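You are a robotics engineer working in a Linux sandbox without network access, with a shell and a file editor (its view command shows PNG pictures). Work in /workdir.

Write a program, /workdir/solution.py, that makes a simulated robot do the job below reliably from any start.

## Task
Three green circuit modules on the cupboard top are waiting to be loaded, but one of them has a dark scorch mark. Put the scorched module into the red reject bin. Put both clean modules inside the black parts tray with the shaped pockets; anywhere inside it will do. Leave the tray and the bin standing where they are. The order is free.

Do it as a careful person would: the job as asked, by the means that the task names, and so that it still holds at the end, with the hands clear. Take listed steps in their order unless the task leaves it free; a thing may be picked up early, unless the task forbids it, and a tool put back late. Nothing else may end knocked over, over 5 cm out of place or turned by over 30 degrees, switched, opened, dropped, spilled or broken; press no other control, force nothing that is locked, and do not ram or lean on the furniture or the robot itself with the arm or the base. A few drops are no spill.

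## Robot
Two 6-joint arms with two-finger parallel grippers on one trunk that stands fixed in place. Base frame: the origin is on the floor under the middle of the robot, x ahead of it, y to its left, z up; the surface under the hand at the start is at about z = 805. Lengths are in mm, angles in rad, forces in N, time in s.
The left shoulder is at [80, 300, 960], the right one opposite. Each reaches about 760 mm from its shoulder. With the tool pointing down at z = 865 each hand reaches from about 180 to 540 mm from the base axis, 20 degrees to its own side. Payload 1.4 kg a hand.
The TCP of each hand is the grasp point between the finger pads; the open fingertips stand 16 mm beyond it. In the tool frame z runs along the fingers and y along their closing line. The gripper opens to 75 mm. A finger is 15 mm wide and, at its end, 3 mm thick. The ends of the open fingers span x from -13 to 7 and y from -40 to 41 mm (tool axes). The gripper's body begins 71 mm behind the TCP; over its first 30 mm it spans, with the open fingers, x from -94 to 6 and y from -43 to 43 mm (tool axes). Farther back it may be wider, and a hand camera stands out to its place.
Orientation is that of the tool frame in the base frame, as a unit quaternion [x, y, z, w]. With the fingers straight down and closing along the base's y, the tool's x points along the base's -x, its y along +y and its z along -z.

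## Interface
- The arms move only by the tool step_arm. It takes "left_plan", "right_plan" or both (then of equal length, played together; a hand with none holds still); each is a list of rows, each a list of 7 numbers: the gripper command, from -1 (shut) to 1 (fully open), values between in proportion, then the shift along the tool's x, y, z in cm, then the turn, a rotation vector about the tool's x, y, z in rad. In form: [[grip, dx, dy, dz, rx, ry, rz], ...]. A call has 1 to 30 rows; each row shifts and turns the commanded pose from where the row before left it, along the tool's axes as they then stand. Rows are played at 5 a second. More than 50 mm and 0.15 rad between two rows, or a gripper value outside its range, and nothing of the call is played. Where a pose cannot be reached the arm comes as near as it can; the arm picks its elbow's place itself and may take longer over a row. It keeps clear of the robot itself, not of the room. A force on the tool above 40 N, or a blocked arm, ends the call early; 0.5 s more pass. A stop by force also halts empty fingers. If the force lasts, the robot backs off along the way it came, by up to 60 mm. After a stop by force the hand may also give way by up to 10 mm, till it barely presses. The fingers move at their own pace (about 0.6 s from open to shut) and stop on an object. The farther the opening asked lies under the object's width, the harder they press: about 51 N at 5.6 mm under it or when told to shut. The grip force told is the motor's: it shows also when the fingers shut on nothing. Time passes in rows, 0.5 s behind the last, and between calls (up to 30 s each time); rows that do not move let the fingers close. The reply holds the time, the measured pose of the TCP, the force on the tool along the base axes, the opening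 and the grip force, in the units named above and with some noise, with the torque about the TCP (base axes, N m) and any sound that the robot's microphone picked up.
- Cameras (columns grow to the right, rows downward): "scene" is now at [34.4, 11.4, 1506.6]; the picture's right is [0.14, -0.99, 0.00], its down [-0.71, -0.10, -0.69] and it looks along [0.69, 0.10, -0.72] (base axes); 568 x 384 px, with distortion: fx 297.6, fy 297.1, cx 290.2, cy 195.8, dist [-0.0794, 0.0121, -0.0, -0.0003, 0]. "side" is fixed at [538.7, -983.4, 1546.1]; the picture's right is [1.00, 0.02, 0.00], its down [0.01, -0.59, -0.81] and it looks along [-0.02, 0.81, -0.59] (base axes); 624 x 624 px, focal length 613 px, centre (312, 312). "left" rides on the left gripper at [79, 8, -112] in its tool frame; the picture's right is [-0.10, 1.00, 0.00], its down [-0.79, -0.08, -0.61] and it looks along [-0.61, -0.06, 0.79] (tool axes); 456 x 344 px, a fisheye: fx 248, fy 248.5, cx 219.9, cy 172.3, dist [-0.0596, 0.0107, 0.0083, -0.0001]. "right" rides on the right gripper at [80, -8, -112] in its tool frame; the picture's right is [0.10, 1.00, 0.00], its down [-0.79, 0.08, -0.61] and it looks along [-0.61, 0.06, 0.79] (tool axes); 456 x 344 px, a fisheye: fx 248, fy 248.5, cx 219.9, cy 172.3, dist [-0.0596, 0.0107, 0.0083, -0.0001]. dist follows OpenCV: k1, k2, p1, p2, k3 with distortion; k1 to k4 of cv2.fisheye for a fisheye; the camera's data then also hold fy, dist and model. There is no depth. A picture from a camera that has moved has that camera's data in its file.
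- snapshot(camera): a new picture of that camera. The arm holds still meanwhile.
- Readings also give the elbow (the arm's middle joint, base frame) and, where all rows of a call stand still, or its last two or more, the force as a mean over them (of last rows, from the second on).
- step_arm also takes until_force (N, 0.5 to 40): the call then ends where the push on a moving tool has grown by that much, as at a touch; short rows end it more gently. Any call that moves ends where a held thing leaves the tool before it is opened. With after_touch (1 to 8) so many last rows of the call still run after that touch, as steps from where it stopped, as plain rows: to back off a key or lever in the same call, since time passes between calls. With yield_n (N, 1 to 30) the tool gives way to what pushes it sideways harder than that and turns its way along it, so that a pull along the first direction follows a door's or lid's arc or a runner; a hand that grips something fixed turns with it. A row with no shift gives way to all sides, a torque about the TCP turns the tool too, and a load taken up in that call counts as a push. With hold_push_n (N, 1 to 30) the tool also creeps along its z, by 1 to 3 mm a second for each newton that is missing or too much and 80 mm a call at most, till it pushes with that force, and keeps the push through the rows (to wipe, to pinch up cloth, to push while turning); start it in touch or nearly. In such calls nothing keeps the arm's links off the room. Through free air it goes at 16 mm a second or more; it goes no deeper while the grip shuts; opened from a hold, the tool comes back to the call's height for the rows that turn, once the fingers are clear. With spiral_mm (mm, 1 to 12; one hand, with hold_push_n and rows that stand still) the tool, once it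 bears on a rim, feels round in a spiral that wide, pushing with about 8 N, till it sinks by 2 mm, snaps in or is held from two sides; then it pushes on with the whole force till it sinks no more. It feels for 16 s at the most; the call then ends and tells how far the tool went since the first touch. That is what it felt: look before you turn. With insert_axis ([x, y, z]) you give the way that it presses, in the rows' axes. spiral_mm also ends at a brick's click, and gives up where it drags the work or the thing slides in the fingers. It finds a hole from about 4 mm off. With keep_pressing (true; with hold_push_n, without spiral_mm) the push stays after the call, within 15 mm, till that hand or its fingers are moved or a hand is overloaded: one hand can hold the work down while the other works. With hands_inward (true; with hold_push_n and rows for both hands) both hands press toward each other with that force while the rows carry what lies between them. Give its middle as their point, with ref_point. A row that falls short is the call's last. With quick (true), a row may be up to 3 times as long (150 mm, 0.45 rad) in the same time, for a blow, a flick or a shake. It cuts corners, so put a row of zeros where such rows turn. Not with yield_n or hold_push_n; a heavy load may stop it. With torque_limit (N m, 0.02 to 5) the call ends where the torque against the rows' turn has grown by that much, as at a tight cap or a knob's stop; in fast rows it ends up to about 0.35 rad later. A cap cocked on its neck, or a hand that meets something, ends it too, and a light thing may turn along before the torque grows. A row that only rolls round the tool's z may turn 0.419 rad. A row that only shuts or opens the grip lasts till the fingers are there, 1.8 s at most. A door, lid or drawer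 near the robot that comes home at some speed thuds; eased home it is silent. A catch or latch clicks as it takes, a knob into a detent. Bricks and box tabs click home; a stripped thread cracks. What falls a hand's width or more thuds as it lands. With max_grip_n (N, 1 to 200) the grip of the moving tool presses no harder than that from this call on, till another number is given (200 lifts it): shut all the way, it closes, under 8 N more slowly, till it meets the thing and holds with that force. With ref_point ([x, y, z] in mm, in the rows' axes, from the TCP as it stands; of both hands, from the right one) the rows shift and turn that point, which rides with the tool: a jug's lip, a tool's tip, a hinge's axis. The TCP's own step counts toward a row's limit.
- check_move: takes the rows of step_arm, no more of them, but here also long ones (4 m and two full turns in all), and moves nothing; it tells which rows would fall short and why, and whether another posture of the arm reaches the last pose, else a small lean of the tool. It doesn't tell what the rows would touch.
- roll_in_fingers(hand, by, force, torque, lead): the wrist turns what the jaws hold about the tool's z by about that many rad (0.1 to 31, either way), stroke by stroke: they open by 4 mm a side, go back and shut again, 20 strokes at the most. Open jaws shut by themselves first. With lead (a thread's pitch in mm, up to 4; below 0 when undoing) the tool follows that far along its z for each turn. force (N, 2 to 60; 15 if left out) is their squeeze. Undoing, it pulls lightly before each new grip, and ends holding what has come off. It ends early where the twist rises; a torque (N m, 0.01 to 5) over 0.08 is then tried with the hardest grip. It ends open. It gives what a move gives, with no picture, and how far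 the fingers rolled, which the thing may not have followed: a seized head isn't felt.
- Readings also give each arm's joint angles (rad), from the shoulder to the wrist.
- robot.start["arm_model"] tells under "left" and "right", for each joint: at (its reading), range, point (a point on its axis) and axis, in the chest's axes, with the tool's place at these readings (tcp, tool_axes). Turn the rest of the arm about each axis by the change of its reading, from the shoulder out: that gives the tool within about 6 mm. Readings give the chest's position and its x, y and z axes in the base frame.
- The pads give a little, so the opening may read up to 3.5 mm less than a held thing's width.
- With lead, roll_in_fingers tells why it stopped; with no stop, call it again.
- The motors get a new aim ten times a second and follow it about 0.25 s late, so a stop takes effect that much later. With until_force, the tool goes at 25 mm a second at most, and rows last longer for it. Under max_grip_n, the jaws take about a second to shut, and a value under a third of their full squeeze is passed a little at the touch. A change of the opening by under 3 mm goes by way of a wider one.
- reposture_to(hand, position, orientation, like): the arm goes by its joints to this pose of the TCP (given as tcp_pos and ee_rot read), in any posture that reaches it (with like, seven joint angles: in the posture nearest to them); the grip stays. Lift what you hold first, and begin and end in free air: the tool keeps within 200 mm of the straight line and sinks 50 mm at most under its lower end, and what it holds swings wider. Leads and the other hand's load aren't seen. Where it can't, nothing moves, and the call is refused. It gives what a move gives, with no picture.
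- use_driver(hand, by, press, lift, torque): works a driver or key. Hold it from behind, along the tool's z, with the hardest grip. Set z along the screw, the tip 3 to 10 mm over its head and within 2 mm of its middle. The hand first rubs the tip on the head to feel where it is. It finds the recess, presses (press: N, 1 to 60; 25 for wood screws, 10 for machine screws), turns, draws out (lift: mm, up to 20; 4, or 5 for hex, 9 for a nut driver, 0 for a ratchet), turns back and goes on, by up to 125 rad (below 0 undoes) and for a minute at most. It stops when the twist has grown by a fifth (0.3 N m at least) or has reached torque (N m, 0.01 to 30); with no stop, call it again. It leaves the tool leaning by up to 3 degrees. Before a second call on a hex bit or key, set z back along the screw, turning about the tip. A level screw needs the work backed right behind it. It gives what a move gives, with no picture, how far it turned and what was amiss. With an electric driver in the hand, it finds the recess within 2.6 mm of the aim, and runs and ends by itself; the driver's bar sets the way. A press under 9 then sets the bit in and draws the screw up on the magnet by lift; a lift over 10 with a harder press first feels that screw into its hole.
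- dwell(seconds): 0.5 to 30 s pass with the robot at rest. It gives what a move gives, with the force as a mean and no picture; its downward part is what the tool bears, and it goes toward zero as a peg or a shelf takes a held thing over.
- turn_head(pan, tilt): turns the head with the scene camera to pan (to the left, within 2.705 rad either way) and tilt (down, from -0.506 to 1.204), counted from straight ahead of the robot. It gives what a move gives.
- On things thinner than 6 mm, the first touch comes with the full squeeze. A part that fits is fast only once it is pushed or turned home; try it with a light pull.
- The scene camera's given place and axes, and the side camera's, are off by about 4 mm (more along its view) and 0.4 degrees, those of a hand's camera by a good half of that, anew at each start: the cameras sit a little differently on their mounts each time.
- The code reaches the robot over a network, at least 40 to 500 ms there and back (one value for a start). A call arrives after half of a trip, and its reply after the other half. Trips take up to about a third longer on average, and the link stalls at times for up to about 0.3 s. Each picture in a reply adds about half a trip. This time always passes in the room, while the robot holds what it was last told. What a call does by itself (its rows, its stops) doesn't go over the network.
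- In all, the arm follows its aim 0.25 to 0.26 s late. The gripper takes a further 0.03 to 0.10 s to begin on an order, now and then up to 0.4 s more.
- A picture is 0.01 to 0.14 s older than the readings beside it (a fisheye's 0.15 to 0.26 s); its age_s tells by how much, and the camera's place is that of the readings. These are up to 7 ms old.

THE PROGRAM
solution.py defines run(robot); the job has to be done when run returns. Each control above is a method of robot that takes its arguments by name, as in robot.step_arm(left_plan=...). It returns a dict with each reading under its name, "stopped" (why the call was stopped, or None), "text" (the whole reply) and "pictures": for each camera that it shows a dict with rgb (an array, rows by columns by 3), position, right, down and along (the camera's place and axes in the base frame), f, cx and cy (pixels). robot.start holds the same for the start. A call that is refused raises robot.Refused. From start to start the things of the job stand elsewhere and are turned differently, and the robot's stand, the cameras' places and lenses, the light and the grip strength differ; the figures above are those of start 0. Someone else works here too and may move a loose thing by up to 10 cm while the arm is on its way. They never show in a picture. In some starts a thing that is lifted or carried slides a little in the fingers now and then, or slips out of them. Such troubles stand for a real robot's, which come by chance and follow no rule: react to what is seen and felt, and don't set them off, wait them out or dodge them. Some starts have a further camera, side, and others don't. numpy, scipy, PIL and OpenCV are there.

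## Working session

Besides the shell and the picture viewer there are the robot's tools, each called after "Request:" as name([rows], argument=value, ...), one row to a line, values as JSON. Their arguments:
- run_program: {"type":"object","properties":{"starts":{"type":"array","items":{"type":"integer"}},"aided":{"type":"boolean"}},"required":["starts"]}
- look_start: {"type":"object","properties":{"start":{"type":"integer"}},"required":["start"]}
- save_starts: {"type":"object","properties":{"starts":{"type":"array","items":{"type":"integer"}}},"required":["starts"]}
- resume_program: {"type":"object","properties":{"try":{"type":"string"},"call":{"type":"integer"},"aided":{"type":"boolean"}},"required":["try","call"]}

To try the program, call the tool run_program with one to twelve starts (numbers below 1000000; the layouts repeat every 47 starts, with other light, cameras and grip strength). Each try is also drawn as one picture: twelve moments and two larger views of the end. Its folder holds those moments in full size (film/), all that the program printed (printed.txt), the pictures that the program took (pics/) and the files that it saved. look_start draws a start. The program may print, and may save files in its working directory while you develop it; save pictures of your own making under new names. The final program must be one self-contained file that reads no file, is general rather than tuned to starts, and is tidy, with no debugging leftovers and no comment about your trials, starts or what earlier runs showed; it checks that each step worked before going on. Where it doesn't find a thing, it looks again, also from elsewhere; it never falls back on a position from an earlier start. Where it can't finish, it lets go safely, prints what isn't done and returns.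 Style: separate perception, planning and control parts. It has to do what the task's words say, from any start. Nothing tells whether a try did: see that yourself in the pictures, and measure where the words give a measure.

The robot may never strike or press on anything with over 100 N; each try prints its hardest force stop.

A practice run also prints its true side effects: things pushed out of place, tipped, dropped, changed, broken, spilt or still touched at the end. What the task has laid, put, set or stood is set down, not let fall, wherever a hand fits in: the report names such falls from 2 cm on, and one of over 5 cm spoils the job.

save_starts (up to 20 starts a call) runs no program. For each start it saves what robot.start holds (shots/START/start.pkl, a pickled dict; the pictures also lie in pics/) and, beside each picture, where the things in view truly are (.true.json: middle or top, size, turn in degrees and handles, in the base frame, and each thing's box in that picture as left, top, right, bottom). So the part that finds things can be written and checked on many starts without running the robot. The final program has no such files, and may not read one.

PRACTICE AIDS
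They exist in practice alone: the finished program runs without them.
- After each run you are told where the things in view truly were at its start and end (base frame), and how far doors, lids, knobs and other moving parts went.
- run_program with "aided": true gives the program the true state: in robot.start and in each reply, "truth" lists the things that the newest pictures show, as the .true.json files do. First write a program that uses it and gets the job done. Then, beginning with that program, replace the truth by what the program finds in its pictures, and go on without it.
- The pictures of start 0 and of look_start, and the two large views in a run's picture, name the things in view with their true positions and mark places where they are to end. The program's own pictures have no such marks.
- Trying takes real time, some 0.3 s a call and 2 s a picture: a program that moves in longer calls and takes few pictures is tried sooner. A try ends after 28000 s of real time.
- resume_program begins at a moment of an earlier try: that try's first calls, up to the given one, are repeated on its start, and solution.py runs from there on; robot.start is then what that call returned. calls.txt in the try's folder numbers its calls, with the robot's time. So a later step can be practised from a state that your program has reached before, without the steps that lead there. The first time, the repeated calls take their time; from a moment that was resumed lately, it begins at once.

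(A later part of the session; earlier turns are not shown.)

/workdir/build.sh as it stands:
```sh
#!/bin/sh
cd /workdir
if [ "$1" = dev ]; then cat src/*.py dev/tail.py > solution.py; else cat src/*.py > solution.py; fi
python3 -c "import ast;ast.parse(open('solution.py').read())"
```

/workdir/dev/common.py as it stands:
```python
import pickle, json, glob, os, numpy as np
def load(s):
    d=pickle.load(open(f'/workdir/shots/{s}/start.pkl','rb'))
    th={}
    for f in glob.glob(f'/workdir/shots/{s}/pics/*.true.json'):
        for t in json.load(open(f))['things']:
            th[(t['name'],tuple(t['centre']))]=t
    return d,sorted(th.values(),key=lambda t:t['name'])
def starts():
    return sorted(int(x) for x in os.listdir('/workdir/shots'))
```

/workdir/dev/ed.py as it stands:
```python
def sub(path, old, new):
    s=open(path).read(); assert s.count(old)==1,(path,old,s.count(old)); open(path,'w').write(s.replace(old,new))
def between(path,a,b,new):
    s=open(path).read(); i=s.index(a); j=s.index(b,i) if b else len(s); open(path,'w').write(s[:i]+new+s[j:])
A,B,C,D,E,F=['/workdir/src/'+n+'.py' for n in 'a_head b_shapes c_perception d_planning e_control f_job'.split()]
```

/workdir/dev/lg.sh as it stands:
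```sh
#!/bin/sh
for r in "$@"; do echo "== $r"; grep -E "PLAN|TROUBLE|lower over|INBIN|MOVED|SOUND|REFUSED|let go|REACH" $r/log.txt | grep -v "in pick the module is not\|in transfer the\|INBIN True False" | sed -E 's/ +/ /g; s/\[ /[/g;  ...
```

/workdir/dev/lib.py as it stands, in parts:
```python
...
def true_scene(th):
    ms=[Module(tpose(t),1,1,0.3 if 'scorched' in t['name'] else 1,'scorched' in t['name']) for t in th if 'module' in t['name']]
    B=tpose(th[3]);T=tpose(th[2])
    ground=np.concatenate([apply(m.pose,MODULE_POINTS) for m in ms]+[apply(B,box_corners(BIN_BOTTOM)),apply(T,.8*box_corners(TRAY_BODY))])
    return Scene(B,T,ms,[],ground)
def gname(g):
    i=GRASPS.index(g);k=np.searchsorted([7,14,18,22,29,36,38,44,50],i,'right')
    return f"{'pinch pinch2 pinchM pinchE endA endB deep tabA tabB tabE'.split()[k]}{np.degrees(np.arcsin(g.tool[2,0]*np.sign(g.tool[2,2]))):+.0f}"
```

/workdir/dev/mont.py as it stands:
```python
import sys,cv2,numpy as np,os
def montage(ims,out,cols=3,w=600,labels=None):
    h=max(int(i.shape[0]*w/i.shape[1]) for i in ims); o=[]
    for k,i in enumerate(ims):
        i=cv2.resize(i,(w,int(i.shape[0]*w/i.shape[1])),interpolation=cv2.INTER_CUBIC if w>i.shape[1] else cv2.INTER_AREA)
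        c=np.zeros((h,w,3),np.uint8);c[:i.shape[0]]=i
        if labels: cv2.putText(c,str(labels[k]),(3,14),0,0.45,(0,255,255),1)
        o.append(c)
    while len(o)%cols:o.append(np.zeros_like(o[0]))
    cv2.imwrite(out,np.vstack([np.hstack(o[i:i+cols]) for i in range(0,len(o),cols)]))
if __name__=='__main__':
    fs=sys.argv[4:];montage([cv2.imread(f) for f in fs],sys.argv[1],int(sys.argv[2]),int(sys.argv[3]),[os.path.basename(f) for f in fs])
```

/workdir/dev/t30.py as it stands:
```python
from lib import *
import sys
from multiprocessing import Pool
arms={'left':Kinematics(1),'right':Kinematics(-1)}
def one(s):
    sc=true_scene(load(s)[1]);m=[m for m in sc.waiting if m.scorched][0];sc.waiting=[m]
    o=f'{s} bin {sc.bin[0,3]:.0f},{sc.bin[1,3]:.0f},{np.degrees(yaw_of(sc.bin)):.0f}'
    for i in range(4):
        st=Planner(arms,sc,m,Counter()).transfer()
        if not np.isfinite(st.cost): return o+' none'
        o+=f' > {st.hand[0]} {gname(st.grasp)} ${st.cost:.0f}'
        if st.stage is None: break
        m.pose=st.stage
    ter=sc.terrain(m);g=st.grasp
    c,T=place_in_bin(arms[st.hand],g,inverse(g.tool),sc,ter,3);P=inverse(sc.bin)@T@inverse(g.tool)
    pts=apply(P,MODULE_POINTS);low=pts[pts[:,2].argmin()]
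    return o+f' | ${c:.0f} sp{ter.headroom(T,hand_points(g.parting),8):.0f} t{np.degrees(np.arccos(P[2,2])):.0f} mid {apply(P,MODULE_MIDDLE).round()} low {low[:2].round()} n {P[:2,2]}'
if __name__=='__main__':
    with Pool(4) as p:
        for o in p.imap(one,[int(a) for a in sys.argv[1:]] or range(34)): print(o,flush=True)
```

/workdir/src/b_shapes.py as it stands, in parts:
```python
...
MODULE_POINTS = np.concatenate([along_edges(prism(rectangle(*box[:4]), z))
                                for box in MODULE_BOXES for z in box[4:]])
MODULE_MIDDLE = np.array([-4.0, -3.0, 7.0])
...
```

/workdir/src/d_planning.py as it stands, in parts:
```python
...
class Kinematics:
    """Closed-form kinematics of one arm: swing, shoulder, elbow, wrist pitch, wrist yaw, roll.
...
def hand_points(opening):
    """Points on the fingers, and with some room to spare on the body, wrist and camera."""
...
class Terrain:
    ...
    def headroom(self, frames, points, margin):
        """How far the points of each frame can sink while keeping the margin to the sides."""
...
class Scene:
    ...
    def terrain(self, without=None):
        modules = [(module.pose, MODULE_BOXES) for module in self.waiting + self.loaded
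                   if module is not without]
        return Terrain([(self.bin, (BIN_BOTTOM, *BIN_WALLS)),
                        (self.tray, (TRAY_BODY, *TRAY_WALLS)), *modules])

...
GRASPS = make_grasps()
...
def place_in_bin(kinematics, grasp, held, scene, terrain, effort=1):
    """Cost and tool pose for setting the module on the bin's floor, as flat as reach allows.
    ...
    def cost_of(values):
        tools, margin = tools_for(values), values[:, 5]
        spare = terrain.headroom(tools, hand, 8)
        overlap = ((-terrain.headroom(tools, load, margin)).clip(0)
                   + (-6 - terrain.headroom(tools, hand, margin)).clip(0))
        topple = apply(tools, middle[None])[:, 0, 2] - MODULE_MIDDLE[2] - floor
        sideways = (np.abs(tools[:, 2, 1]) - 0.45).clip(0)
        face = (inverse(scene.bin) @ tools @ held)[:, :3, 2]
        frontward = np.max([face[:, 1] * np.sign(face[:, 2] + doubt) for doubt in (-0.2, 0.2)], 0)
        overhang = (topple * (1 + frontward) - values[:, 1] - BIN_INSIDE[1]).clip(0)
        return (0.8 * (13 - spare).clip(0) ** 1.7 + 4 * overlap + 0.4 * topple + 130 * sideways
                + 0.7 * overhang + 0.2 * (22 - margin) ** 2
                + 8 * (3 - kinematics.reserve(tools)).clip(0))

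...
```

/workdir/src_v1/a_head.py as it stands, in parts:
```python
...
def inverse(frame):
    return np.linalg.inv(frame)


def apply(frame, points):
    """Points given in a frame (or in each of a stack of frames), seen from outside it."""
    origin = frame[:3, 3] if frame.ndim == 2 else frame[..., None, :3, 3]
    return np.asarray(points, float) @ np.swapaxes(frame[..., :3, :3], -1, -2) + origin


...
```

```bash
cd /workdir && dev/lg.sh runs/038_*; grep -n "lower over" runs/038_start108/log.txt
```

```text
== runs/038_start108
[8] left c [395 108 805 85] $8 pinch2+12 None
[11] TROUBLE in sight not where it was seen
[14] let go
[19] left c [399 38 805 84] $10 pinch2+24 None
[48] lower over -4.811030306761495 pred [566 362 882] yaw 139 tilt 1 low 866 true ([558, 353, 886], 139, 1, [870, 903])
[55] right S [432 -121 805 -80] $113 pinch+0 [420 -118 805 28]
[85] lower over 1.7316697059445687 pred [420 -116 821] yaw 28 tilt 1 low 806 true ([412, -123, 820], 28, 0, [805, 836])
[92] left S [419 -122 805 27] $96 pinchE-25 None
[127] lower over 5.856272790470143 pred [769 -37 880] yaw -72 tilt 64 low 815 true ([757, -42, 871], -78, 58, [809, 934])
[128] REACH time: 199 left_tcp_pos: [757, 0, 918] left_ee_rot: [0.593, -0.572, 0.534, -0.187] left_contact_force: [-4, 0, -0] left_mean force: [-2.07,
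[135] INBIN True True
[139] left c [569 54 805 20] $22 pinch+34 None
[168] lower over -2.112708240778261 pred [665 469 885] yaw 50 tilt 2 low 868 true ([653, 461, 886], 50, 2, [869, 904])
[175] none
== runs/038_start117
[8] right c [449 -61 805 -87] $34 pinch2+12 [463 -77 805 106]
[11] TROUBLE in sight not where it was seen
[14] let go
[18] right c [417 -112 805 -88] $31 pinch2+0 [410 -109 805 119]
[56] lower over 0.22941606631343348 pred [416 -103 822] yaw 120 tilt 4 low 803 true ([407, -108, 820], 120, 0, [805, 835])
[63] left c [402 -110 805 118] $9 pinch2+24 None
[83] TROUBLE in follow the left arm stopped: stopped in row 2 (left hand): the held thing left the tool; the commanded pose is now the measured one
[83] TROUBLE in pick the left arm stopped: stopped in row 2 (left hand): the held thing left the tool; the commanded pose is now the measured one
[87] let go
[91] left c [399 -104 805 119] $13 pinch2+34 None
[120] lower over -3.825122820549268 pred [503 246 883] yaw 132 tilt 2 low 867 true ([502, 245, 887], 132, 2, [870, 904])
[127] right S [547 -234 805 -109] $76 endA+24 [492 -195 805 -62]
[157] lower over 1.1738190029492444 pred [498 -192 819] yaw -62 tilt 3 low 801 true ([500, -198, 820], -63, 0, [805, 835])
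[164] right S [501 -198 805 -63] $57 pinchE+0 None
[201] lower over 9.32093717434509 pred [732 -279 878 ] yaw -163 tilt 56 low 819 true ([725, -277, 871], -148, 57, [809, 933])
[207] INBIN True True
[211] right c [589 -47 805 179 ] $54 pinch2+34 [537 -35 805 161]
[244] lower over -1.7918679568012976 pred [540 -33 817] yaw 163 tilt 1 low 802 true ([537, -36, 820], 163, 1, [805, 836])
[251] left c [538 -37 805 163] $22 pinch2+42 None
[280] lower over 0.0676922938239386 pred [630 195 885] yaw 128 tilt 2 low 869 true ([629, 200, 886], 129, 1, [870, 903])
[287] none
== runs/038_start61
[8] left c [384 105 805 85] $6 pinch2+12 None
[14] TROUBLE in sight not where it was seen
[17] let go
[21] left c [369 40 805 85] $9 pinch2+24 None
[49] lower over -4.8449045950799245 pred [540 308 882 ] yaw 138 tilt 2 low 865 true ([540, 302, 886], 138, 2, [869, 904])
[56] right S [418 -119 805 -80] $111 pinch+0 [427 -118 805 21 ]
[84] lower over 1.0219560129510228 pred [428 -119 820] yaw 21 tilt 1 low 805 true ([431, -127, 820], 20, 0, [805, 835])
[91] left S [426 -125 805 19] $94 pinch2-25 None
[129] lower over 9.679951585160438 pred [741 -36 882] yaw -77 tilt 64 low 818 true ([737, -44, 871], -84, 57, [809, 934])
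[137] INBIN True True
[141] left c [553 50 805 20 ] $14 pinch+34 None
[178] lower over -0.29126347496219296 pred [604 448 887] yaw 50 tilt 3 low 870 true ([608, 442, 888], 50, 3, [869, 908])
[185] none
== runs/038_start98
[8] right S [445 -387 805 -136] $95 pinchE+0 None
[50] lower over -1.2130413903001909 pred [772 -360 876] yaw -137 tilt 64 low 807 true ([765, -363, 878], -113, 65, [809, 947])
[56] INBIN True True
[60] right c [467 -222 805 -121] $44 pinch2+12 [509 -130 805 133 ]
[88] lower over -0.7738391557720661 pred [510 -130 819] yaw 133 tilt 1 low 804 true ([511, -132, 822], 133, 2, [805, 839])
[95] left c [508 -128 805 133] $18 pinch2+42 None
[125] lower over -3.6796638345169868 pred [528 168 880] yaw 130 tilt 4 low 862 true ([531, 169, 888], 130, 4, [868, 907])
[132] right c [682 -132 805 118] $87 endB+42 [563 -180 805 103]
[163] lower over -2.1381274185949906 pred [575 -179 821] yaw 104 tilt 4 low 802 true ([575, -186, 822], 105, 2, [805, 839])
[170] right c [574 -180 805 105] $40 pinch+12 [470 -140 805 -26]
[201] lower over 1.6082939769453333 pred [471 -139 821] yaw -26 tilt 0 low 807 true ([470, -139, 823], -27, 3, [805, 841])
[208] left c [467 -135 805 -25] $15 pinch+34 None
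[243] lower over -1.9692151089141134 pred [646 298 884] yaw 44 tilt 1 low 868 true ([648, 295, 888], 44, 2, [871, 906])
[250] none
56:[48] lower over -4.811030306761495 pred [566.5 362.8 882.1] yaw 139 tilt 1 low 866 true ([558.0, 353.0, 886.0], 139.0, 1, [870.0, 903.0])
95:[85] lower over 1.7316697059445687 pred [ 420.5 -116.9  821.8] yaw 28 tilt 1 low 806 true ([412.0, -123.0, 820.0], 28.0, 0, [805.0, 836.0])
138:[127] lower over 5.856272790470143 pred [769.9 -37.1 880.2] yaw -72 tilt 64 low 815 true ([757.0, -42.0, 871.0], -78.0, 58, [809.0, 934.0])
179:[168] lower over -2.112708240778261 pred [665.3 469.6 885.1] yaw 50 tilt 2 low 868 true ([653.0, 461.0, 886.0], 50.0, 2, [869.0, 904.0])
```

```bash
cd /workdir && dev/rg.sh runs/038_start108 112 136 2>/dev/null || sed -n 120,150p runs/038_start108/log.txt; cat dev/rg.sh; cat dev/pics.py; ls runs/038_start108/pics | tail -30; sed -n 122,138p runs/038_start108/calls.txt | cut -c1-260
```

```text
#!/bin/sh
awk -v a=$2 -v b=$3 '{n=substr($1,2)+0} n>=a&&n<=b' /workdir/runs/$1/log.txt | sed -E 's/ +/ /g; s/\[ /[/g' | cut -c1-130
import sys,glob,os
def files(run):
    calls=[int(l.split()[0]) for l in open(f'/workdir/runs/{run}/calls.txt') if 'snapshot' in l]
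    fs=sorted((f for f in glob.glob(f'/workdir/runs/{run}/pics/*.png') if not os.path.basename(f).startswith('000')),key=lambda f:int(os.path.basename(f).split('_')[0]))
    return dict(zip(calls,fs))
if __name__=='__main__':
    d=files(sys.argv[1]);print(' '.join(d[int(c)] for c in sys.argv[2:]))
134_scene.json
134_scene.png
136_left.json
136_left.png
147_scene.json
147_scene.png
148_side.json
148_side.png
157_right.json
157_right.png
162_scene.json
162_scene.png
165_left.json
165_left.png
169_left.json
169_left.png
174_left.json
174_left.png
181_left.json
181_left.png
185_scene.json
185_scene.png
187_left.json
187_left.png
192_scene.json
192_scene.png
193_side.json
193_side.png
200_scene.json
200_scene.png
122 194.2 s step_arm
123 195.2 s step_arm
124 196.3 s step_arm
125 197.2 s step_arm
126 197.3 s snapshot
127 197.5 s snapshot
128 199.0 s step_arm
129 200.5 s step_arm
130 203.2 s step_arm
131 210.1 s step_arm
132 211.1 s reposture_to
133 216.8 s step_arm
134 217.9 s dwell
135 218.0 s snapshot
136 223.6 s step_arm
137 224.4 s reposture_to
138 225.5 s turn_head
```

```bash
cd /workdir && dev/rg.sh 038_start108 108 136; ls runs/038_start108/film; python3 dev/mont.py view/a.png 2 700 $(python3 dev/pics.py 038_start108 126 127 135) $(ls runs/038_start108/pics/136_left.png)
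```

```text
[108] move 2 [364.1 -94.1 862.2] lag [-2.1 4.3 -12.2] F [-0.2, -0.7, -4.2] w 15.5
[110] fingers m0.78 [1.2 -0. -1.3 -0.2 -1.4 -0. ]
[110] hold slid 2.0861372062769874 w 15.5
[112] move 57 [752.1 16.4 1037.1] lag [-2.8 0.6 -8.1] F [-17.4, 4.3, -2.7] w 15.4
[116] fingers m0.65 [0.1 -0.7 -0.5 0.2 0.2 0.1]
[116] hold slid 0.7692708748469883 w 15.4
[117] move 4 [755.7 14.5 1019.5] lag [-3.6 -0.1 -2. ] F [-9.0, 3.4, -1.0] w 15.4
[118] move 4 [758.4 13.5 994.6] lag [-3.8 -0.6 -3.3] F [2.7, -0.9, 0.9] w 15.4
[119] move 4 [762.4 13.3 970.6] lag [-3.3 -0.1 -3.5] F [-15.1, 4.7, -0.8] w 15.4
[120] move 4 [764. 13. 940.3] lag [-2.7 -0. -10.2] F [4.0, -2.5, -0.7] w 15.4
[121] move 4 [765.4 11.7 926. ] lag [-2.9 -0.6 -0.8] F [-7.8, 2.3, 0.8] w 15.4
[122] move 2 [765.8 12.2 913.5] lag [-2.5 -0.3 -1.6] F [-11.1, 4.0, 0.8] w 15.4
[123] move 2 [768.5 11.1 914.1] lag [-0.5 -1.1 11.1] F [1.3, -0.8, 1.9] w 15.4
[124] move 2 [771.3 9.4 914. ] lag [3.4 -3.2 23. ] F [3.5, -1.4, 2.4] w 15.4
[125] move 1 [771.1 9.5 914.9] lag [3.2 -3.1 12.9] F [-0.2, -0.2, -0.9] w 15.4
[127] lower over 5.856272790470143 pred [769.9 -37.1 880.2] yaw -72 tilt 64 low 815 true ([757.0, -42.0, 871.0], -78.0, 58, [809.0
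[128] REACH time: 199.0 left_tcp_pos: [757.6, 0.1, 918.8] left_ee_rot: [0.593, -0.572, 0.534, -0.187] left_contact_force: [-4.6, 0
[128] move 2 [770.9 9.2 914.8] lag [3. -3.4 12.8] F [-4.6, 0.9, -0.3] w 28.6
[129] move 4 [754.3 14.9 914.5] lag [-2.5 -0.3 -14.8] F [14.1, -5.1, -3.8] w 28.6
[130] move 10 [741.8 19.7 1069.9] lag [-7.9 2.1 -13.4] F [14.3, -4.9, 1.5] w 28.6
[131] move 30 [206.7 530.3 1024.9] lag [-4.1 7. -40. ] F [3.2, 2.2, 3.8] w 28.6
[133] move 24 [679.3 -150.7 1069.2] lag [0.1 -1. 6.5] F [2.8, -0.7, 0.2] w 74.8
[135] INBIN True True
[136] move 24 [208.4 -517.4 1075.2] lag [2.1 -1.8 1.8] F [2.9, -2.0, 2.5] w 74.8
00_0s.png
01_21s.png
02_38s.png
03_67s.png
04_83s.png
05_103s.png
06_127s.png
07_138s.png
08_183s.png
09_224s.png
10_257s.png
11_275s.png
```

View /workdir/view/a.png

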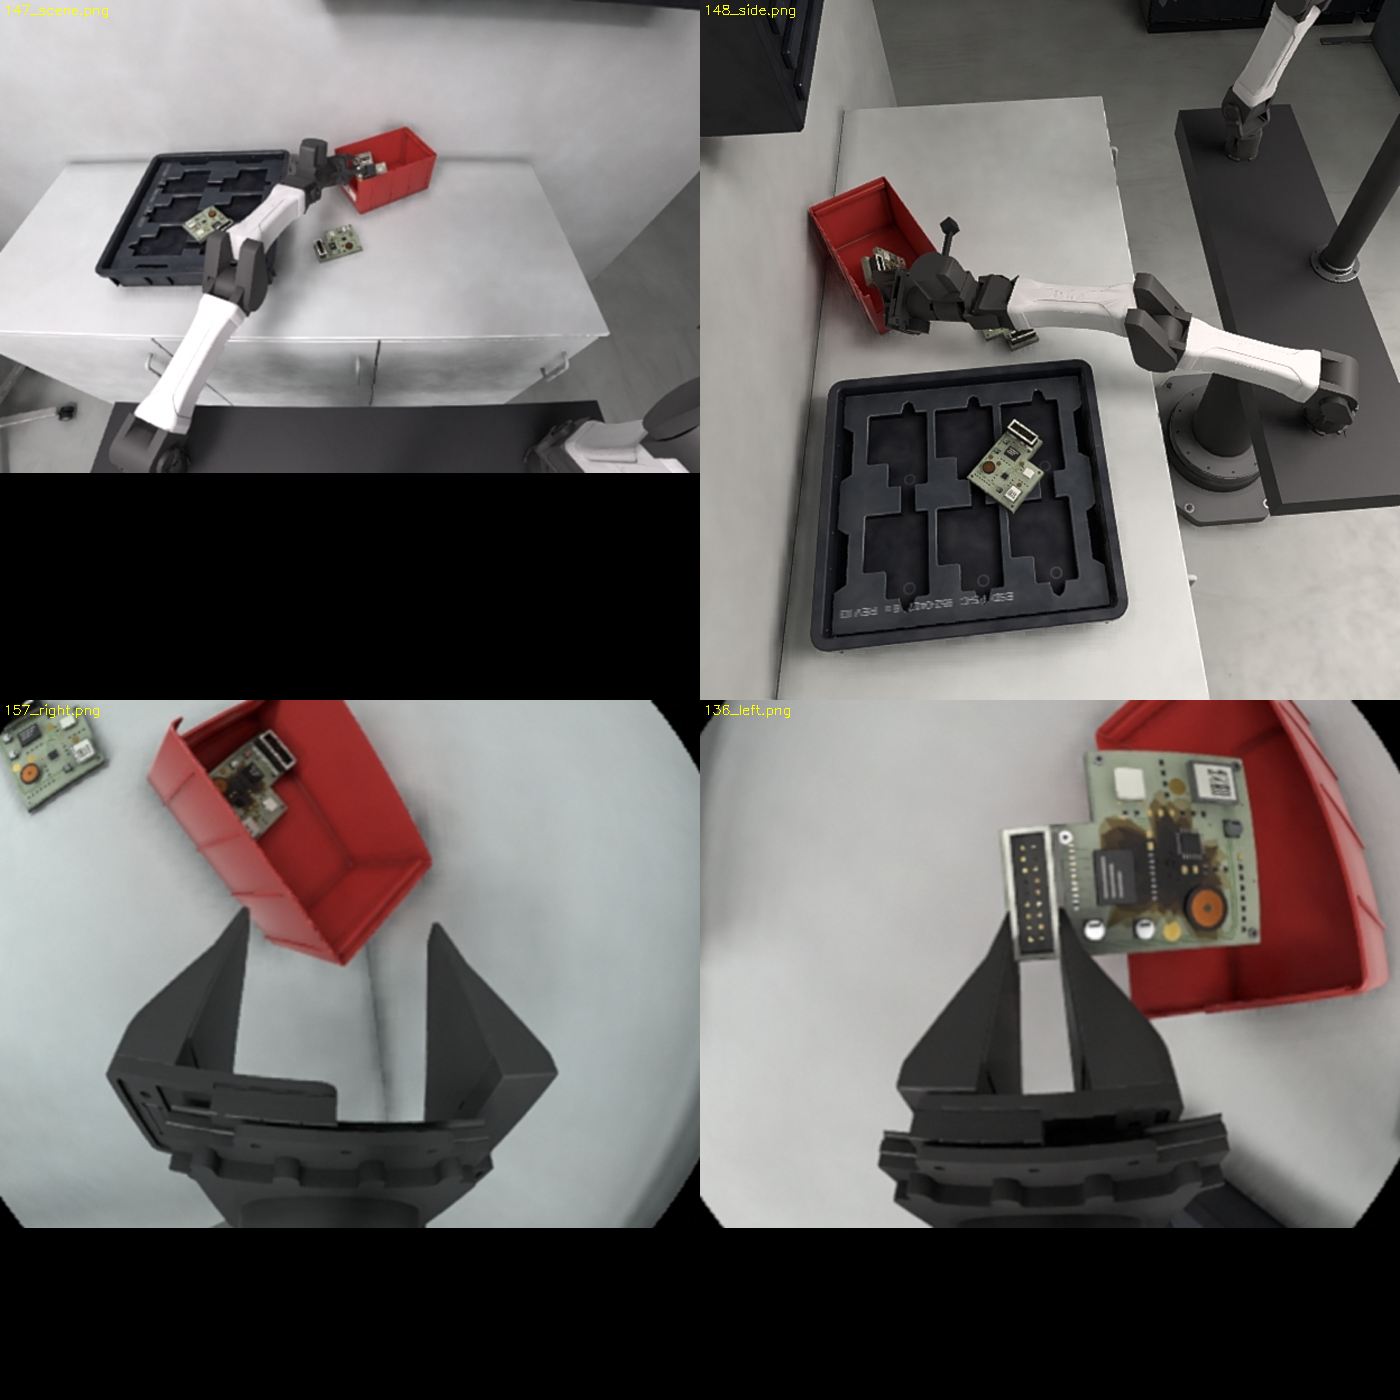

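```bash
cd /workdir/dev && cat > t31.py <<'E'
from lib import *
import sys
arms={'left':Kinematics(1),'right':Kinematics(-1)}
s=int(sys.argv[1])
sc=true_scene(load(s)[1]);m=[m for m in sc.waiting if m.scorched][0];sc.waiting=[m];ter=sc.terrain(m)
for h in arms:
  for g in GRASPS:
    if g.face_down: continue
    c,T=place_in_bin(arms[h],g,inverse(g.tool),sc,ter,3);P=inverse(sc.bin)@T@inverse(g.tool)
    if c>150: continue
    pts=apply(P,MODULE_POINTS);low=pts[pts[:,2].argmin()]
    print(h,gname(g),f' tot {c+g.cost+g.risk:.0f} ${c:.0f} sp{ter.headroom(T,hand_points(g.parting),8):.0f} side {T[2,1]:.2f} t{np.degrees(np.arccos(P[2,2])):.0f} mid {apply(P,MODULE_MIDDLE).round()} low {low[:2].round()} n {P[:2,2]}')
E
python3 t31.py 14; cd ..; grep -H "lower over" runs/*_start14/log.txt | awk '{for(i=1;i<=NF;i++) if($i=="tilt" && $(i+1)>12) print}' | cut -c1-200
```

```text
left pinch-25  tot 115 $111 sp14 side 0.97 t76 mid [-15. -70.  58.] low [ 26. -91.] n [-0.34 -0.91]
left pinch-12  tot 97 $96 sp17 side 0.97 t75 mid [  1. -69.  57.] low [ 45. -84.] n [-0.19 -0.95]
left pinch+0  tot 88 $88 sp19 side 0.97 t77 mid [ -1. -69.  57.] low [ 46. -74.] n [ 0.01 -0.97]
left pinch+12  tot 94 $93 sp20 side 0.97 t76 mid [  1. -67.  57.] low [ 48. -63.] n [ 0.2  -0.95]
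left pinch+24  tot 105 $101 sp22 side 0.98 t78 mid [  5. -62.  60.] low [ 47. -51.] n [ 0.37 -0.91]
left pinch+34  tot 111 $102 sp17 side 0.97 t75 mid [  3. -61.  58.] low [-25. -87.] n [ 0.53 -0.81]
left pinch+42  tot 115 $102 sp13 side 0.95 t72 mid [  3. -58.  60.] low [-13. -89.] n [ 0.66 -0.69]
left pinch2-25  tot 86 $81 sp15 side -0.86 t62 mid [  1. -55.  61.] low [  6. -88.] n [ 0.74 -0.48]
left pinch2-12  tot 88 $87 sp18 side -0.87 t69 mid [  0. -61.  66.] low [  1. -85.] n [ 0.71 -0.61]
left pinch2+0  tot 80 $80 sp12 side -0.73 t75 mid [  6. -66.  74.] low [ 11. -77.] n [ 0.36 -0.9 ]
left pinch2+12  tot 82 $80 sp15 side -0.81 t69 mid [  3. -64.  71.] low [ 22. -77.] n [ 0.28 -0.89]
left pinch2+24  tot 86 $82 sp19 side -0.86 t66 mid [  1. -66.  66.] low [ 31. -84.] n [ 0.1  -0.91]
left pinch2+34  tot 91 $83 sp14 side -0.89 t65 mid [ -5. -66.  62.] low [ 33. -83.] n [ 0.05 -0.9 ]
left pinch2+42  tot 96 $83 sp18 side -0.93 t69 mid [ -7. -64.  57.] low [ 37. -81.] n [-0.07 -0.93]
left pinchM-25  tot 85 $75 sp14 side -0.84 t60 mid [ -1. -52.  59.] low [  8. -87.] n [ 0.77 -0.4 ]
left pinchM-12  tot 87 $81 sp16 side -0.83 t62 mid [  0. -56.  63.] low [  8. -85.] n [ 0.72 -0.52]
left pinchM+0  tot 94 $89 sp16 side -0.94 t71 mid [ -2. -54.  59.] low [-21. -86.] n [ 0.63 -0.7 ]
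left pinchM+12  tot 81 $74 sp14 side -0.70 t69 mid [  5. -66.  73.] low [ 12. -83.] n [ 0.3  -0.88]
left pinchE-25  tot 86 $70 sp14 side -0.81 t55 mid [ -1. -52.  56.] low [ 14. -89.] n [ 0.77 -0.3 ]
left pinchE-12  tot 90 $78 sp15 side -0.82 t59 mid [  1. -55.  61.] low [ 12. -87.] n [ 0.73 -0.45]
left pinchE+0  tot 96 $85 sp14 side -0.95 t71 mid [  1. -50.  56.] low [ 42. -26.] n [ 0.65 -0.69]
left pinchE+12  tot 84 $72 sp15 side -0.62 t67 mid [  8. -67.  72.] low [  7. -89.] n [ 0.29 -0.88]
left endA-25  tot 101 $43 sp11 side -0.45 t92 mid [ -3. -46.  69.] low [ -8. -56.] n [ 0.88 -0.48]
left endA-12  tot 87 $33 sp14 side -0.50 t78 mid [  9. -56.  70.] low [ 11. -66.] n [ 0.84 -0.51]
left endA+0  tot 91 $38 sp13 side -0.42 t73 mid [  1. -63.  68.] low [  2. -80.] n [ 0.71 -0.65]
left endA+12  tot 112 $58 sp11 side -0.43 t64 mid [  1. -67.  66.] low [  9. -90.] n [ 0.6  -0.67]
left endB+42  tot 210 $144 sp13 side 0.65 t71 mid [ 20. -67.  68.] low [ 35. -63.] n [ 0.92 -0.23]
left deep-12  tot 100 $34 sp19 side -0.44 t78 mid [ 11. -60.  69.] low [ 11. -72.] n [ 0.83 -0.52]
left deep+0  tot 97 $32 sp14 side -0.44 t74 mid [  1. -60.  68.] low [  3. -75.] n [ 0.75 -0.6 ]
right pinchM-25  tot 156 $146 sp-2 side -0.74 t77 mid [ 21. -23.  75.] low [ 29. -19.] n [0.92 0.33]
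right pinchE-25  tot 117 $101 sp1 side -0.61 t82 mid [ 18. -33.  74.] low [ 22. -45.] n [0.98 0.15]
right pinchE-12  tot 124 $112 sp-1 side -0.58 t73 mid [ 24. -29.  72.] low [ 38. -42.] n [0.95 0.03]
right endA-25  tot 110 $52 sp11 side -0.45 t87 mid [ 16. -57.  69.] low [ 11. -67.] n [ 0.99 -0.14]
right endA-12  tot 123 $69 sp2 side -0.00 t78 mid [ 10. -40.  57.] low [ 14. -79.] n [ 0.98 -0.01]
right endA+0  tot 114 $61 sp11 side -0.38 t66 mid [ 24. -58.  66.] low [ 40. -76.] n [ 0.89 -0.22]
right endA+12  tot 160 $106 sp2 side -0.46 t63 mid [ 25. -58.  65.] low [ 46. -72.] n [ 0.84 -0.3 ]
right deep-12  tot 113 $47 sp5 side 0.02 t78 mid [  9. -43.  58.] low [14.  3.] n [ 0.98 -0.02]
right deep+0  tot 134 $69 sp2 side 0.01 t66 mid [ 22. -36.  56.] low [37. 10.] n [ 0.91 -0.01]
runs/016_start14/log.txt:[115] lower over 6.9427103756517 pred [750.4 -30.3 886.4] yaw -76 tilt 89 low 817 true ([745.0, -38.0, 879.0], -100.0, 87, [809.0, 949.0])
```

```bash
cd /workdir/dev && python3 - <<'E'
from ed import *
sub(D,'130 * sideways','220 * sideways')
E
time OMP_NUM_THREADS=1 python3 t30.py 2 3 4 5 8 14 19 23 27 29 30 31 32; cd ..; ./build.sh dev
```

```text
2 bin 738,-220,177 > r pinchE-12 $35 | $20 sp13 t65 mid [-7. 23. 59.] low [ 10. -18.] n [ 0.91 -0.02]
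3 bin 806,-152,-29 > r pinch+0 $73 > r pinchM+12 $51 | $36 sp14 t64 mid [ -3. -55.  60.] low [-46. -50.] n [-0.48 -0.76]
4 bin 802,-375,25 > r pinchE+0 $104 | $88 sp2 t68 mid [ 1. 28. 68.] low [ 6. 60.] n [-0.69  0.62]
5 bin 778,-421,135 > r endA+0 $74 | $21 sp13 t67 mid [-2. 15. 63.] low [-6. 55.] n [0.78 0.49]
8 bin 761,-318,-3 > r pinchE-25 $50 | $32 sp9 t76 mid [-12. -20.  70.] low [-27.   3.] n [-0.95 -0.22]
14 bin 775,-77,-152 > r pinch+0 $115 > l endA+0 $91 | $31 sp11 t73 mid [ -0. -58.  68.] low [  3. -73.] n [ 0.76 -0.58]
19 bin 806,-372,-170 > r deep-12 $107 | $32 sp12 t77 mid [ 21. -53.  66.] low [ 21. -77.] n [ 0.92 -0.32]
23 bin 763,-243,121 > r endA+24 $73 > r pinchE-12 $34 | $25 sp14 t66 mid [ 4. 24. 62.] low [44. 12.] n [0.63 0.66]
27 bin 747,-351,-26 > r pinchE-25 $39 | $18 sp12 t76 mid [ 12. -26.  54.] low [ 2. 24.] n [-0.96 -0.08]
29 bin 743,-362,86 > r pinchM+0 $40 | $36 sp12 t52 mid [ 4. 17. 56.] low [52. 24.] n [0.41 0.67]
30 bin 759,-178,-160 > r endA-12 $73 | $18 sp16 t75 mid [-17. -14.  57.] low [-12. -53.] n [ 0.97 -0.05]
31 bin 745,-290,12 > r pinchE+0 $39 | $22 sp13 t59 mid [17.  6. 61.] low [ 1. 45.] n [-0.82  0.25]
32 bin 702,-40,92 > r pinchM+0 $31 | $30 sp15 t54 mid [-3. 30. 63.] low [-11.  68.] n [-0.55  0.6 ]
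real	0m41.254s
user	1m17.790s
sys	0m3.031s
```

Request:
run_program(starts=[61,108,155,97,71,72,73,74,75,76,77,78], aided=true)

```text
start 61: the program ran to its end; ended at 273 s after 170 calls; force stops 0; side effects: none; picture: runs/039_start61/film.png
truly, at the start (base frame, mm): scorched control module middle [424.0, -122.0, 820.0], turned -80.0 degrees; red reject bin middle [775.0, -77.0, 867.0], turned -152.0 degrees; control module middle [388.0, 106.0, 820.0], turned 85.0 degrees; high parts tray middle [627.0, 383.0, 847.0], turned 1.0 degrees; control module middle [560.0, 52.0, 820.0], turned 20.0 degrees
truly, at the end (base frame, mm): scorched control module middle [753.0, -62.0, 824.0], turned 145.0 degrees; red reject bin middle [774.0, -77.0, 867.0], turned -152.0 degrees; control module middle [540.0, 305.0, 886.0], turned 138.0 degrees; high parts tray middle [627.0, 383.0, 847.0], turned 1.0 degrees; control module middle [608.0, 442.0, 886.0], turned 51.0 degrees
truly, parts that move: middle stock cupboard door turns from 0 (shut) to 88 (open) degrees: 0 at the start, 0 to 0 on the way, 0 at the end
All three modules are sorted.

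start 108: the program ran to its end; ended at 249 s after 161 calls; force stops 0; side effects: none; picture: runs/039_start108/film.png
truly, at the start (base frame, mm): scorched control module middle [424.0, -122.0, 820.0], turned -80.0 degrees; red reject bin middle [775.0, -77.0, 867.0], turned -152.0 degrees; control module middle [388.0, 106.0, 820.0], turned 85.0 degrees; high parts tray middle [627.0, 383.0, 847.0], turned 1.0 degrees; control module middle [560.0, 52.0, 820.0], turned 20.0 degrees
truly, at the end (base frame, mm): scorched control module middle [778.0, -83.0, 824.0], turned -69.0 degrees; red reject bin middle [775.0, -77.0, 867.0], turned -152.0 degrees; control module middle [568.0, 324.0, 886.0], turned 132.0 degrees; high parts tray middle [627.0, 383.0, 847.0], turned 1.0 degrees; control module middle [649.0, 461.0, 886.0], turned 51.0 degrees
truly, parts that move: middle stock cupboard door turns from 0 (shut) to 88 (open) degrees: 0 at the start, 0 to 0 on the way, 0 at the end
All three modules are sorted.

start 155: the program ran to its end; ended at 265 s after 169 calls; force stops 0; side effects: none; picture: runs/039_start155/film.png
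truly, at the start (base frame, mm): scorched control module middle [424.0, -122.0, 820.0], turned -80.0 degrees; red reject bin middle [775.0, -77.0, 867.0], turned -152.0 degrees; control module middle [388.0, 106.0, 820.0], turned 85.0 degrees; high parts tray middle [627.0, 383.0, 847.0], turned 1.0 degrees; control module middle [560.0, 52.0, 820.0], turned 20.0 degrees
truly, at the end (base frame, mm): scorched control module middle [770.0, -63.0, 824.0], turned -49.0 degrees; red reject bin middle [776.0, -76.0, 867.0], turned -152.0 degrees; control module middle [562.0, 395.0, 886.0], turned 136.0 degrees; high parts tray middle [627.0, 383.0, 847.0], turned 1.0 degrees; control module middle [673.0, 319.0, 886.0], turned 31.0 degrees
Looking again: the module is not where it was seen.
All three modules are sorted.

start 97: the program ran to its end; ended at 319 s after 200 calls; force stops 0; side effects: none; picture: runs/039_start97/film.png
truly, at the start (base frame, mm): scorched control module middle [411.0, -102.0, 820.0], turned 72.0 degrees; red reject bin middle [806.0, -152.0, 867.0], turned -29.0 degrees; control module middle [399.0, 119.0, 820.0], turned 178.0 degrees; high parts tray middle [602.0, 461.0, 847.0], turned -16.0 degrees; control module middle [601.0, 67.0, 820.0], turned -156.0 degrees
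truly, at the end (base frame, mm): scorched control module middle [795.0, -175.0, 824.0], turned -140.0 degrees; red reject bin middle [806.0, -152.0, 867.0], turned -29.0 degrees; control module middle [521.0, 433.0, 886.0], turned 106.0 degrees; high parts tray middle [602.0, 461.0, 847.0], turned -16.0 degrees; control module middle [543.0, 578.0, 886.0], turned 154.0 degrees
truly, parts that move: middle stock cupboard door turns from 0 (shut) to 88 (open) degrees: 0 at the start, 0 to 0 on the way, 0 at the end
Looking again: the module is not where it was seen.
All three modules are sorted.

start 71: the program ran to its end; ended at 325 s after 189 calls; force stops 0; side effects: none; picture: runs/039_start71/film.png
truly, at the start (base frame, mm): scorched control module middle [381.0, -380.0, 820.0], turned -66.0 degrees; red reject bin middle [613.0, -379.0, 867.0], turned 127.0 degrees; control module middle [312.0, -177.0, 820.0], turned 170.0 degrees; high parts tray middle [526.0, 211.0, 847.0], turned -7.0 degrees; control module middle [464.0, -154.0, 820.0], turned -76.0 degrees
truly, at the end (base frame, mm): red reject bin middle [613.0, -379.0, 867.0], turned 127.0 degrees; control module middle [450.0, 213.0, 886.0], turned 126.0 degrees; high parts tray middle [527.0, 211.0, 847.0], turned -7.0 degrees; control module middle [588.0, 272.0, 886.0], turned 50.0 degrees
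truly, parts that move: right stock cupboard door turns from 0 (shut) to 88 (open) degrees: 0 at the start, 0 to 0 on the way, 0 at the end
Looking again: the module is not in the fingers as it should be.
All three modules are sorted.

start 72: the program ran to its end; ended at 292 s after 187 calls; force stops 0; side effects: none; picture: runs/039_start72/film.png
truly, at the start (base frame, mm): scorched control module middle [391.0, -174.0, 820.0], turned 127.0 degrees; red reject bin middle [661.0, -200.0, 867.0], turned -2.0 degrees; control module middle [479.0, -11.0, 820.0], turned -153.0 degrees; high parts tray middle [492.0, 360.0, 847.0], turned -67.0 degrees; control module middle [694.0, -7.0, 820.0], turned -80.0 degrees
truly, at the end (base frame, mm): scorched control module middle [683.0, -202.0, 824.0], turned 176.0 degrees; red reject bin middle [661.0, -200.0, 867.0], turned -2.0 degrees; control module middle [462.0, 312.0, 886.0], turned -110.0 degrees; high parts tray middle [492.0, 360.0, 847.0], turned -67.0 degrees; control module middle [484.0, 448.0, 886.0], turned 71.0 degrees
All three modules are sorted.

start 73: the program ran to its end; ended at 402 s after 253 calls; force stops 0; side effects: none; picture: runs/039_start73/film.png
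truly, at the start (base frame, mm): scorched control module middle [383.0, -400.0, 820.0], turned 82.0 degrees; red reject bin middle [634.0, -415.0, 867.0], turned -49.0 degrees; control module middle [402.0, -143.0, 820.0], turned -172.0 degrees; high parts tray middle [504.0, 247.0, 847.0], turned 96.0 degrees; control module middle [636.0, -174.0, 820.0], turned -68.0 degrees
truly, at the end (base frame, mm): scorched control module middle [629.0, -424.0, 824.0], turned 124.0 degrees; red reject bin middle [637.0, -416.0, 867.0], turned -49.0 degrees; control module middle [432.0, 244.0, 886.0], turned 144.0 degrees; high parts tray middle [504.0, 247.0, 847.0], turned 96.0 degrees; control module middle [556.0, 339.0, 886.0], turned 60.0 degrees
truly, parts that move: right stock cupboard door turns from 0 (shut) to 88 (open) degrees: 0 at the start, 0 to 0 on the way, 0 at the end
Looking again: the module is not where it was seen.
Looking again: the module hangs too far out of the fingers.
All three modules are sorted.

start 74: the program ran to its end; ended at 281 s after 207 calls; force stops 0; side effects: scorched control module was let fall 4 cm into its place; picture: runs/039_start74/film.png
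truly, at the start (base frame, mm): scorched control module middle [385.0, -267.0, 820.0], turned -101.0 degrees; red reject bin middle [747.0, -351.0, 867.0], turned -26.0 degrees; control module middle [482.0, -126.0, 820.0], turned -92.0 degrees; high parts tray middle [562.0, 244.0, 847.0], turned -88.0 degrees; control module middle [623.0, -91.0, 820.0], turned 171.0 degrees
truly, at the end (base frame, mm): scorched control module middle [742.0, -374.0, 824.0], turned 170.0 degrees; red reject bin middle [748.0, -351.0, 867.0], turned -26.0 degrees; control module middle [487.0, 258.0, 886.0], turned 141.0 degrees; high parts tray middle [562.0, 244.0, 847.0], turned -88.0 degrees; control module middle [634.0, 206.0, 886.0], turned 141.0 degrees
All three modules are sorted.

start 75: the program ran to its end; ended at 250 s after 176 calls; force stops 0; side effects: none; picture: runs/039_start75/film.png
truly, at the start (base frame, mm): scorched control module middle [434.0, -322.0, 820.0], turned -47.0 degrees; red reject bin middle [677.0, -400.0, 867.0], turned 65.0 degrees; control module middle [359.0, -93.0, 820.0], turned -176.0 degrees; high parts tray middle [506.0, 261.0, 847.0], turned -20.0 degrees; control module middle [633.0, -99.0, 820.0], turned 9.0 degrees
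truly, at the end (base frame, mm): scorched control module middle [685.0, -392.0, 824.0], turned -26.0 degrees; red reject bin middle [677.0, -400.0, 867.0], turned 65.0 degrees; control module middle [426.0, 265.0, 886.0], turned 119.0 degrees; high parts tray middle [506.0, 261.0, 847.0], turned -19.0 degrees; control module middle [537.0, 180.0, 886.0], turned 127.0 degrees
truly, parts that move: right stock cupboard door turns from 0 (shut) to 88 (open) degrees: 0 at the start, 0 to 0 on the way, 0 at the end
Looking again: the module is not where it was seen.
All three modules are sorted.

start 76: the program ran to its end; ended at 303 s after 194 calls; force stops 0; side effects: none; picture: runs/039_start76/film.png
truly, at the start (base frame, mm): scorched control module middle [450.0, -218.0, 820.0], turned -145.0 degrees; red reject bin middle [743.0, -362.0, 867.0], turned 86.0 degrees; control module middle [523.0, -68.0, 820.0], turned 1.0 degrees; high parts tray middle [708.0, 277.0, 847.0], turned 171.0 degrees; control module middle [718.0, -85.0, 820.0], turned -87.0 degrees
truly, at the end (base frame, mm): scorched control module middle [730.0, -362.0, 824.0], turned 162.0 degrees; red reject bin middle [743.0, -362.0, 867.0], turned 86.0 degrees; control module middle [650.0, 207.0, 886.0], turned 38.0 degrees; high parts tray middle [708.0, 277.0, 847.0], turned 171.0 degrees; control module middle [679.0, 348.0, 886.0], turned 36.0 degrees
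All three modules are sorted.

start 77: the program ran to its end; ended at 415 s after 253 calls; force stops 0; side effects: none; picture: runs/039_start77/film.png
truly, at the start (base frame, mm): scorched control module middle [398.0, -262.0, 820.0], turned -36.0 degrees; red reject bin middle [759.0, -178.0, 867.0], turned -160.0 degrees; control module middle [428.0, -32.0, 820.0], turned -82.0 degrees; high parts tray middle [617.0, 277.0, 847.0], turned -88.0 degrees; control module middle [566.0, -42.0, 820.0], turned -164.0 degrees
truly, at the end (base frame, mm): scorched control module middle [754.0, -149.0, 824.0], turned -69.0 degrees; red reject bin middle [759.0, -178.0, 867.0], turned -160.0 degrees; control module middle [543.0, 215.0, 886.0], turned 140.0 degrees; high parts tray middle [617.0, 277.0, 847.0], turned -88.0 degrees; control module middle [598.0, 354.0, 886.0], turned 50.0 degrees
truly, parts that move: right stock cupboard door turns from 0 (shut) to 88 (open) degrees: 0 at the start, 0 to 0 on the way, 0 at the end
Looking again: the module is out of reach for this grasp.
Looking again: the module is not where it was seen.
Looking again: the module is not in the fingers as it should be.
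All three modules are sorted.

start 78: the program ran to its end; ended at 380 s after 213 calls; force stops 0; side effects: none; picture: runs/039_start78/film.png
truly, at the start (base frame, mm): scorched control module middle [438.0, -86.0, 820.0], turned 175.0 degrees; red reject bin middle [745.0, -290.0, 867.0], turned 12.0 degrees; control module middle [525.0, 105.0, 820.0], turned 60.0 degrees; high parts tray middle [525.0, 396.0, 847.0], turned -2.0 degrees; control module middle [682.0, 25.0, 820.0], turned 107.0 degrees
truly, at the end (base frame, mm): scorched control module middle [751.0, -287.0, 824.0], turned -160.0 degrees; red reject bin middle [745.0, -290.0, 867.0], turned 12.0 degrees; control module middle [457.0, 318.0, 886.0], turned 128.0 degrees; high parts tray middle [525.0, 396.0, 847.0], turned -2.0 degrees; control module middle [573.0, 392.0, 886.0], turned 43.0 degrees
All three modules are sorted.
```

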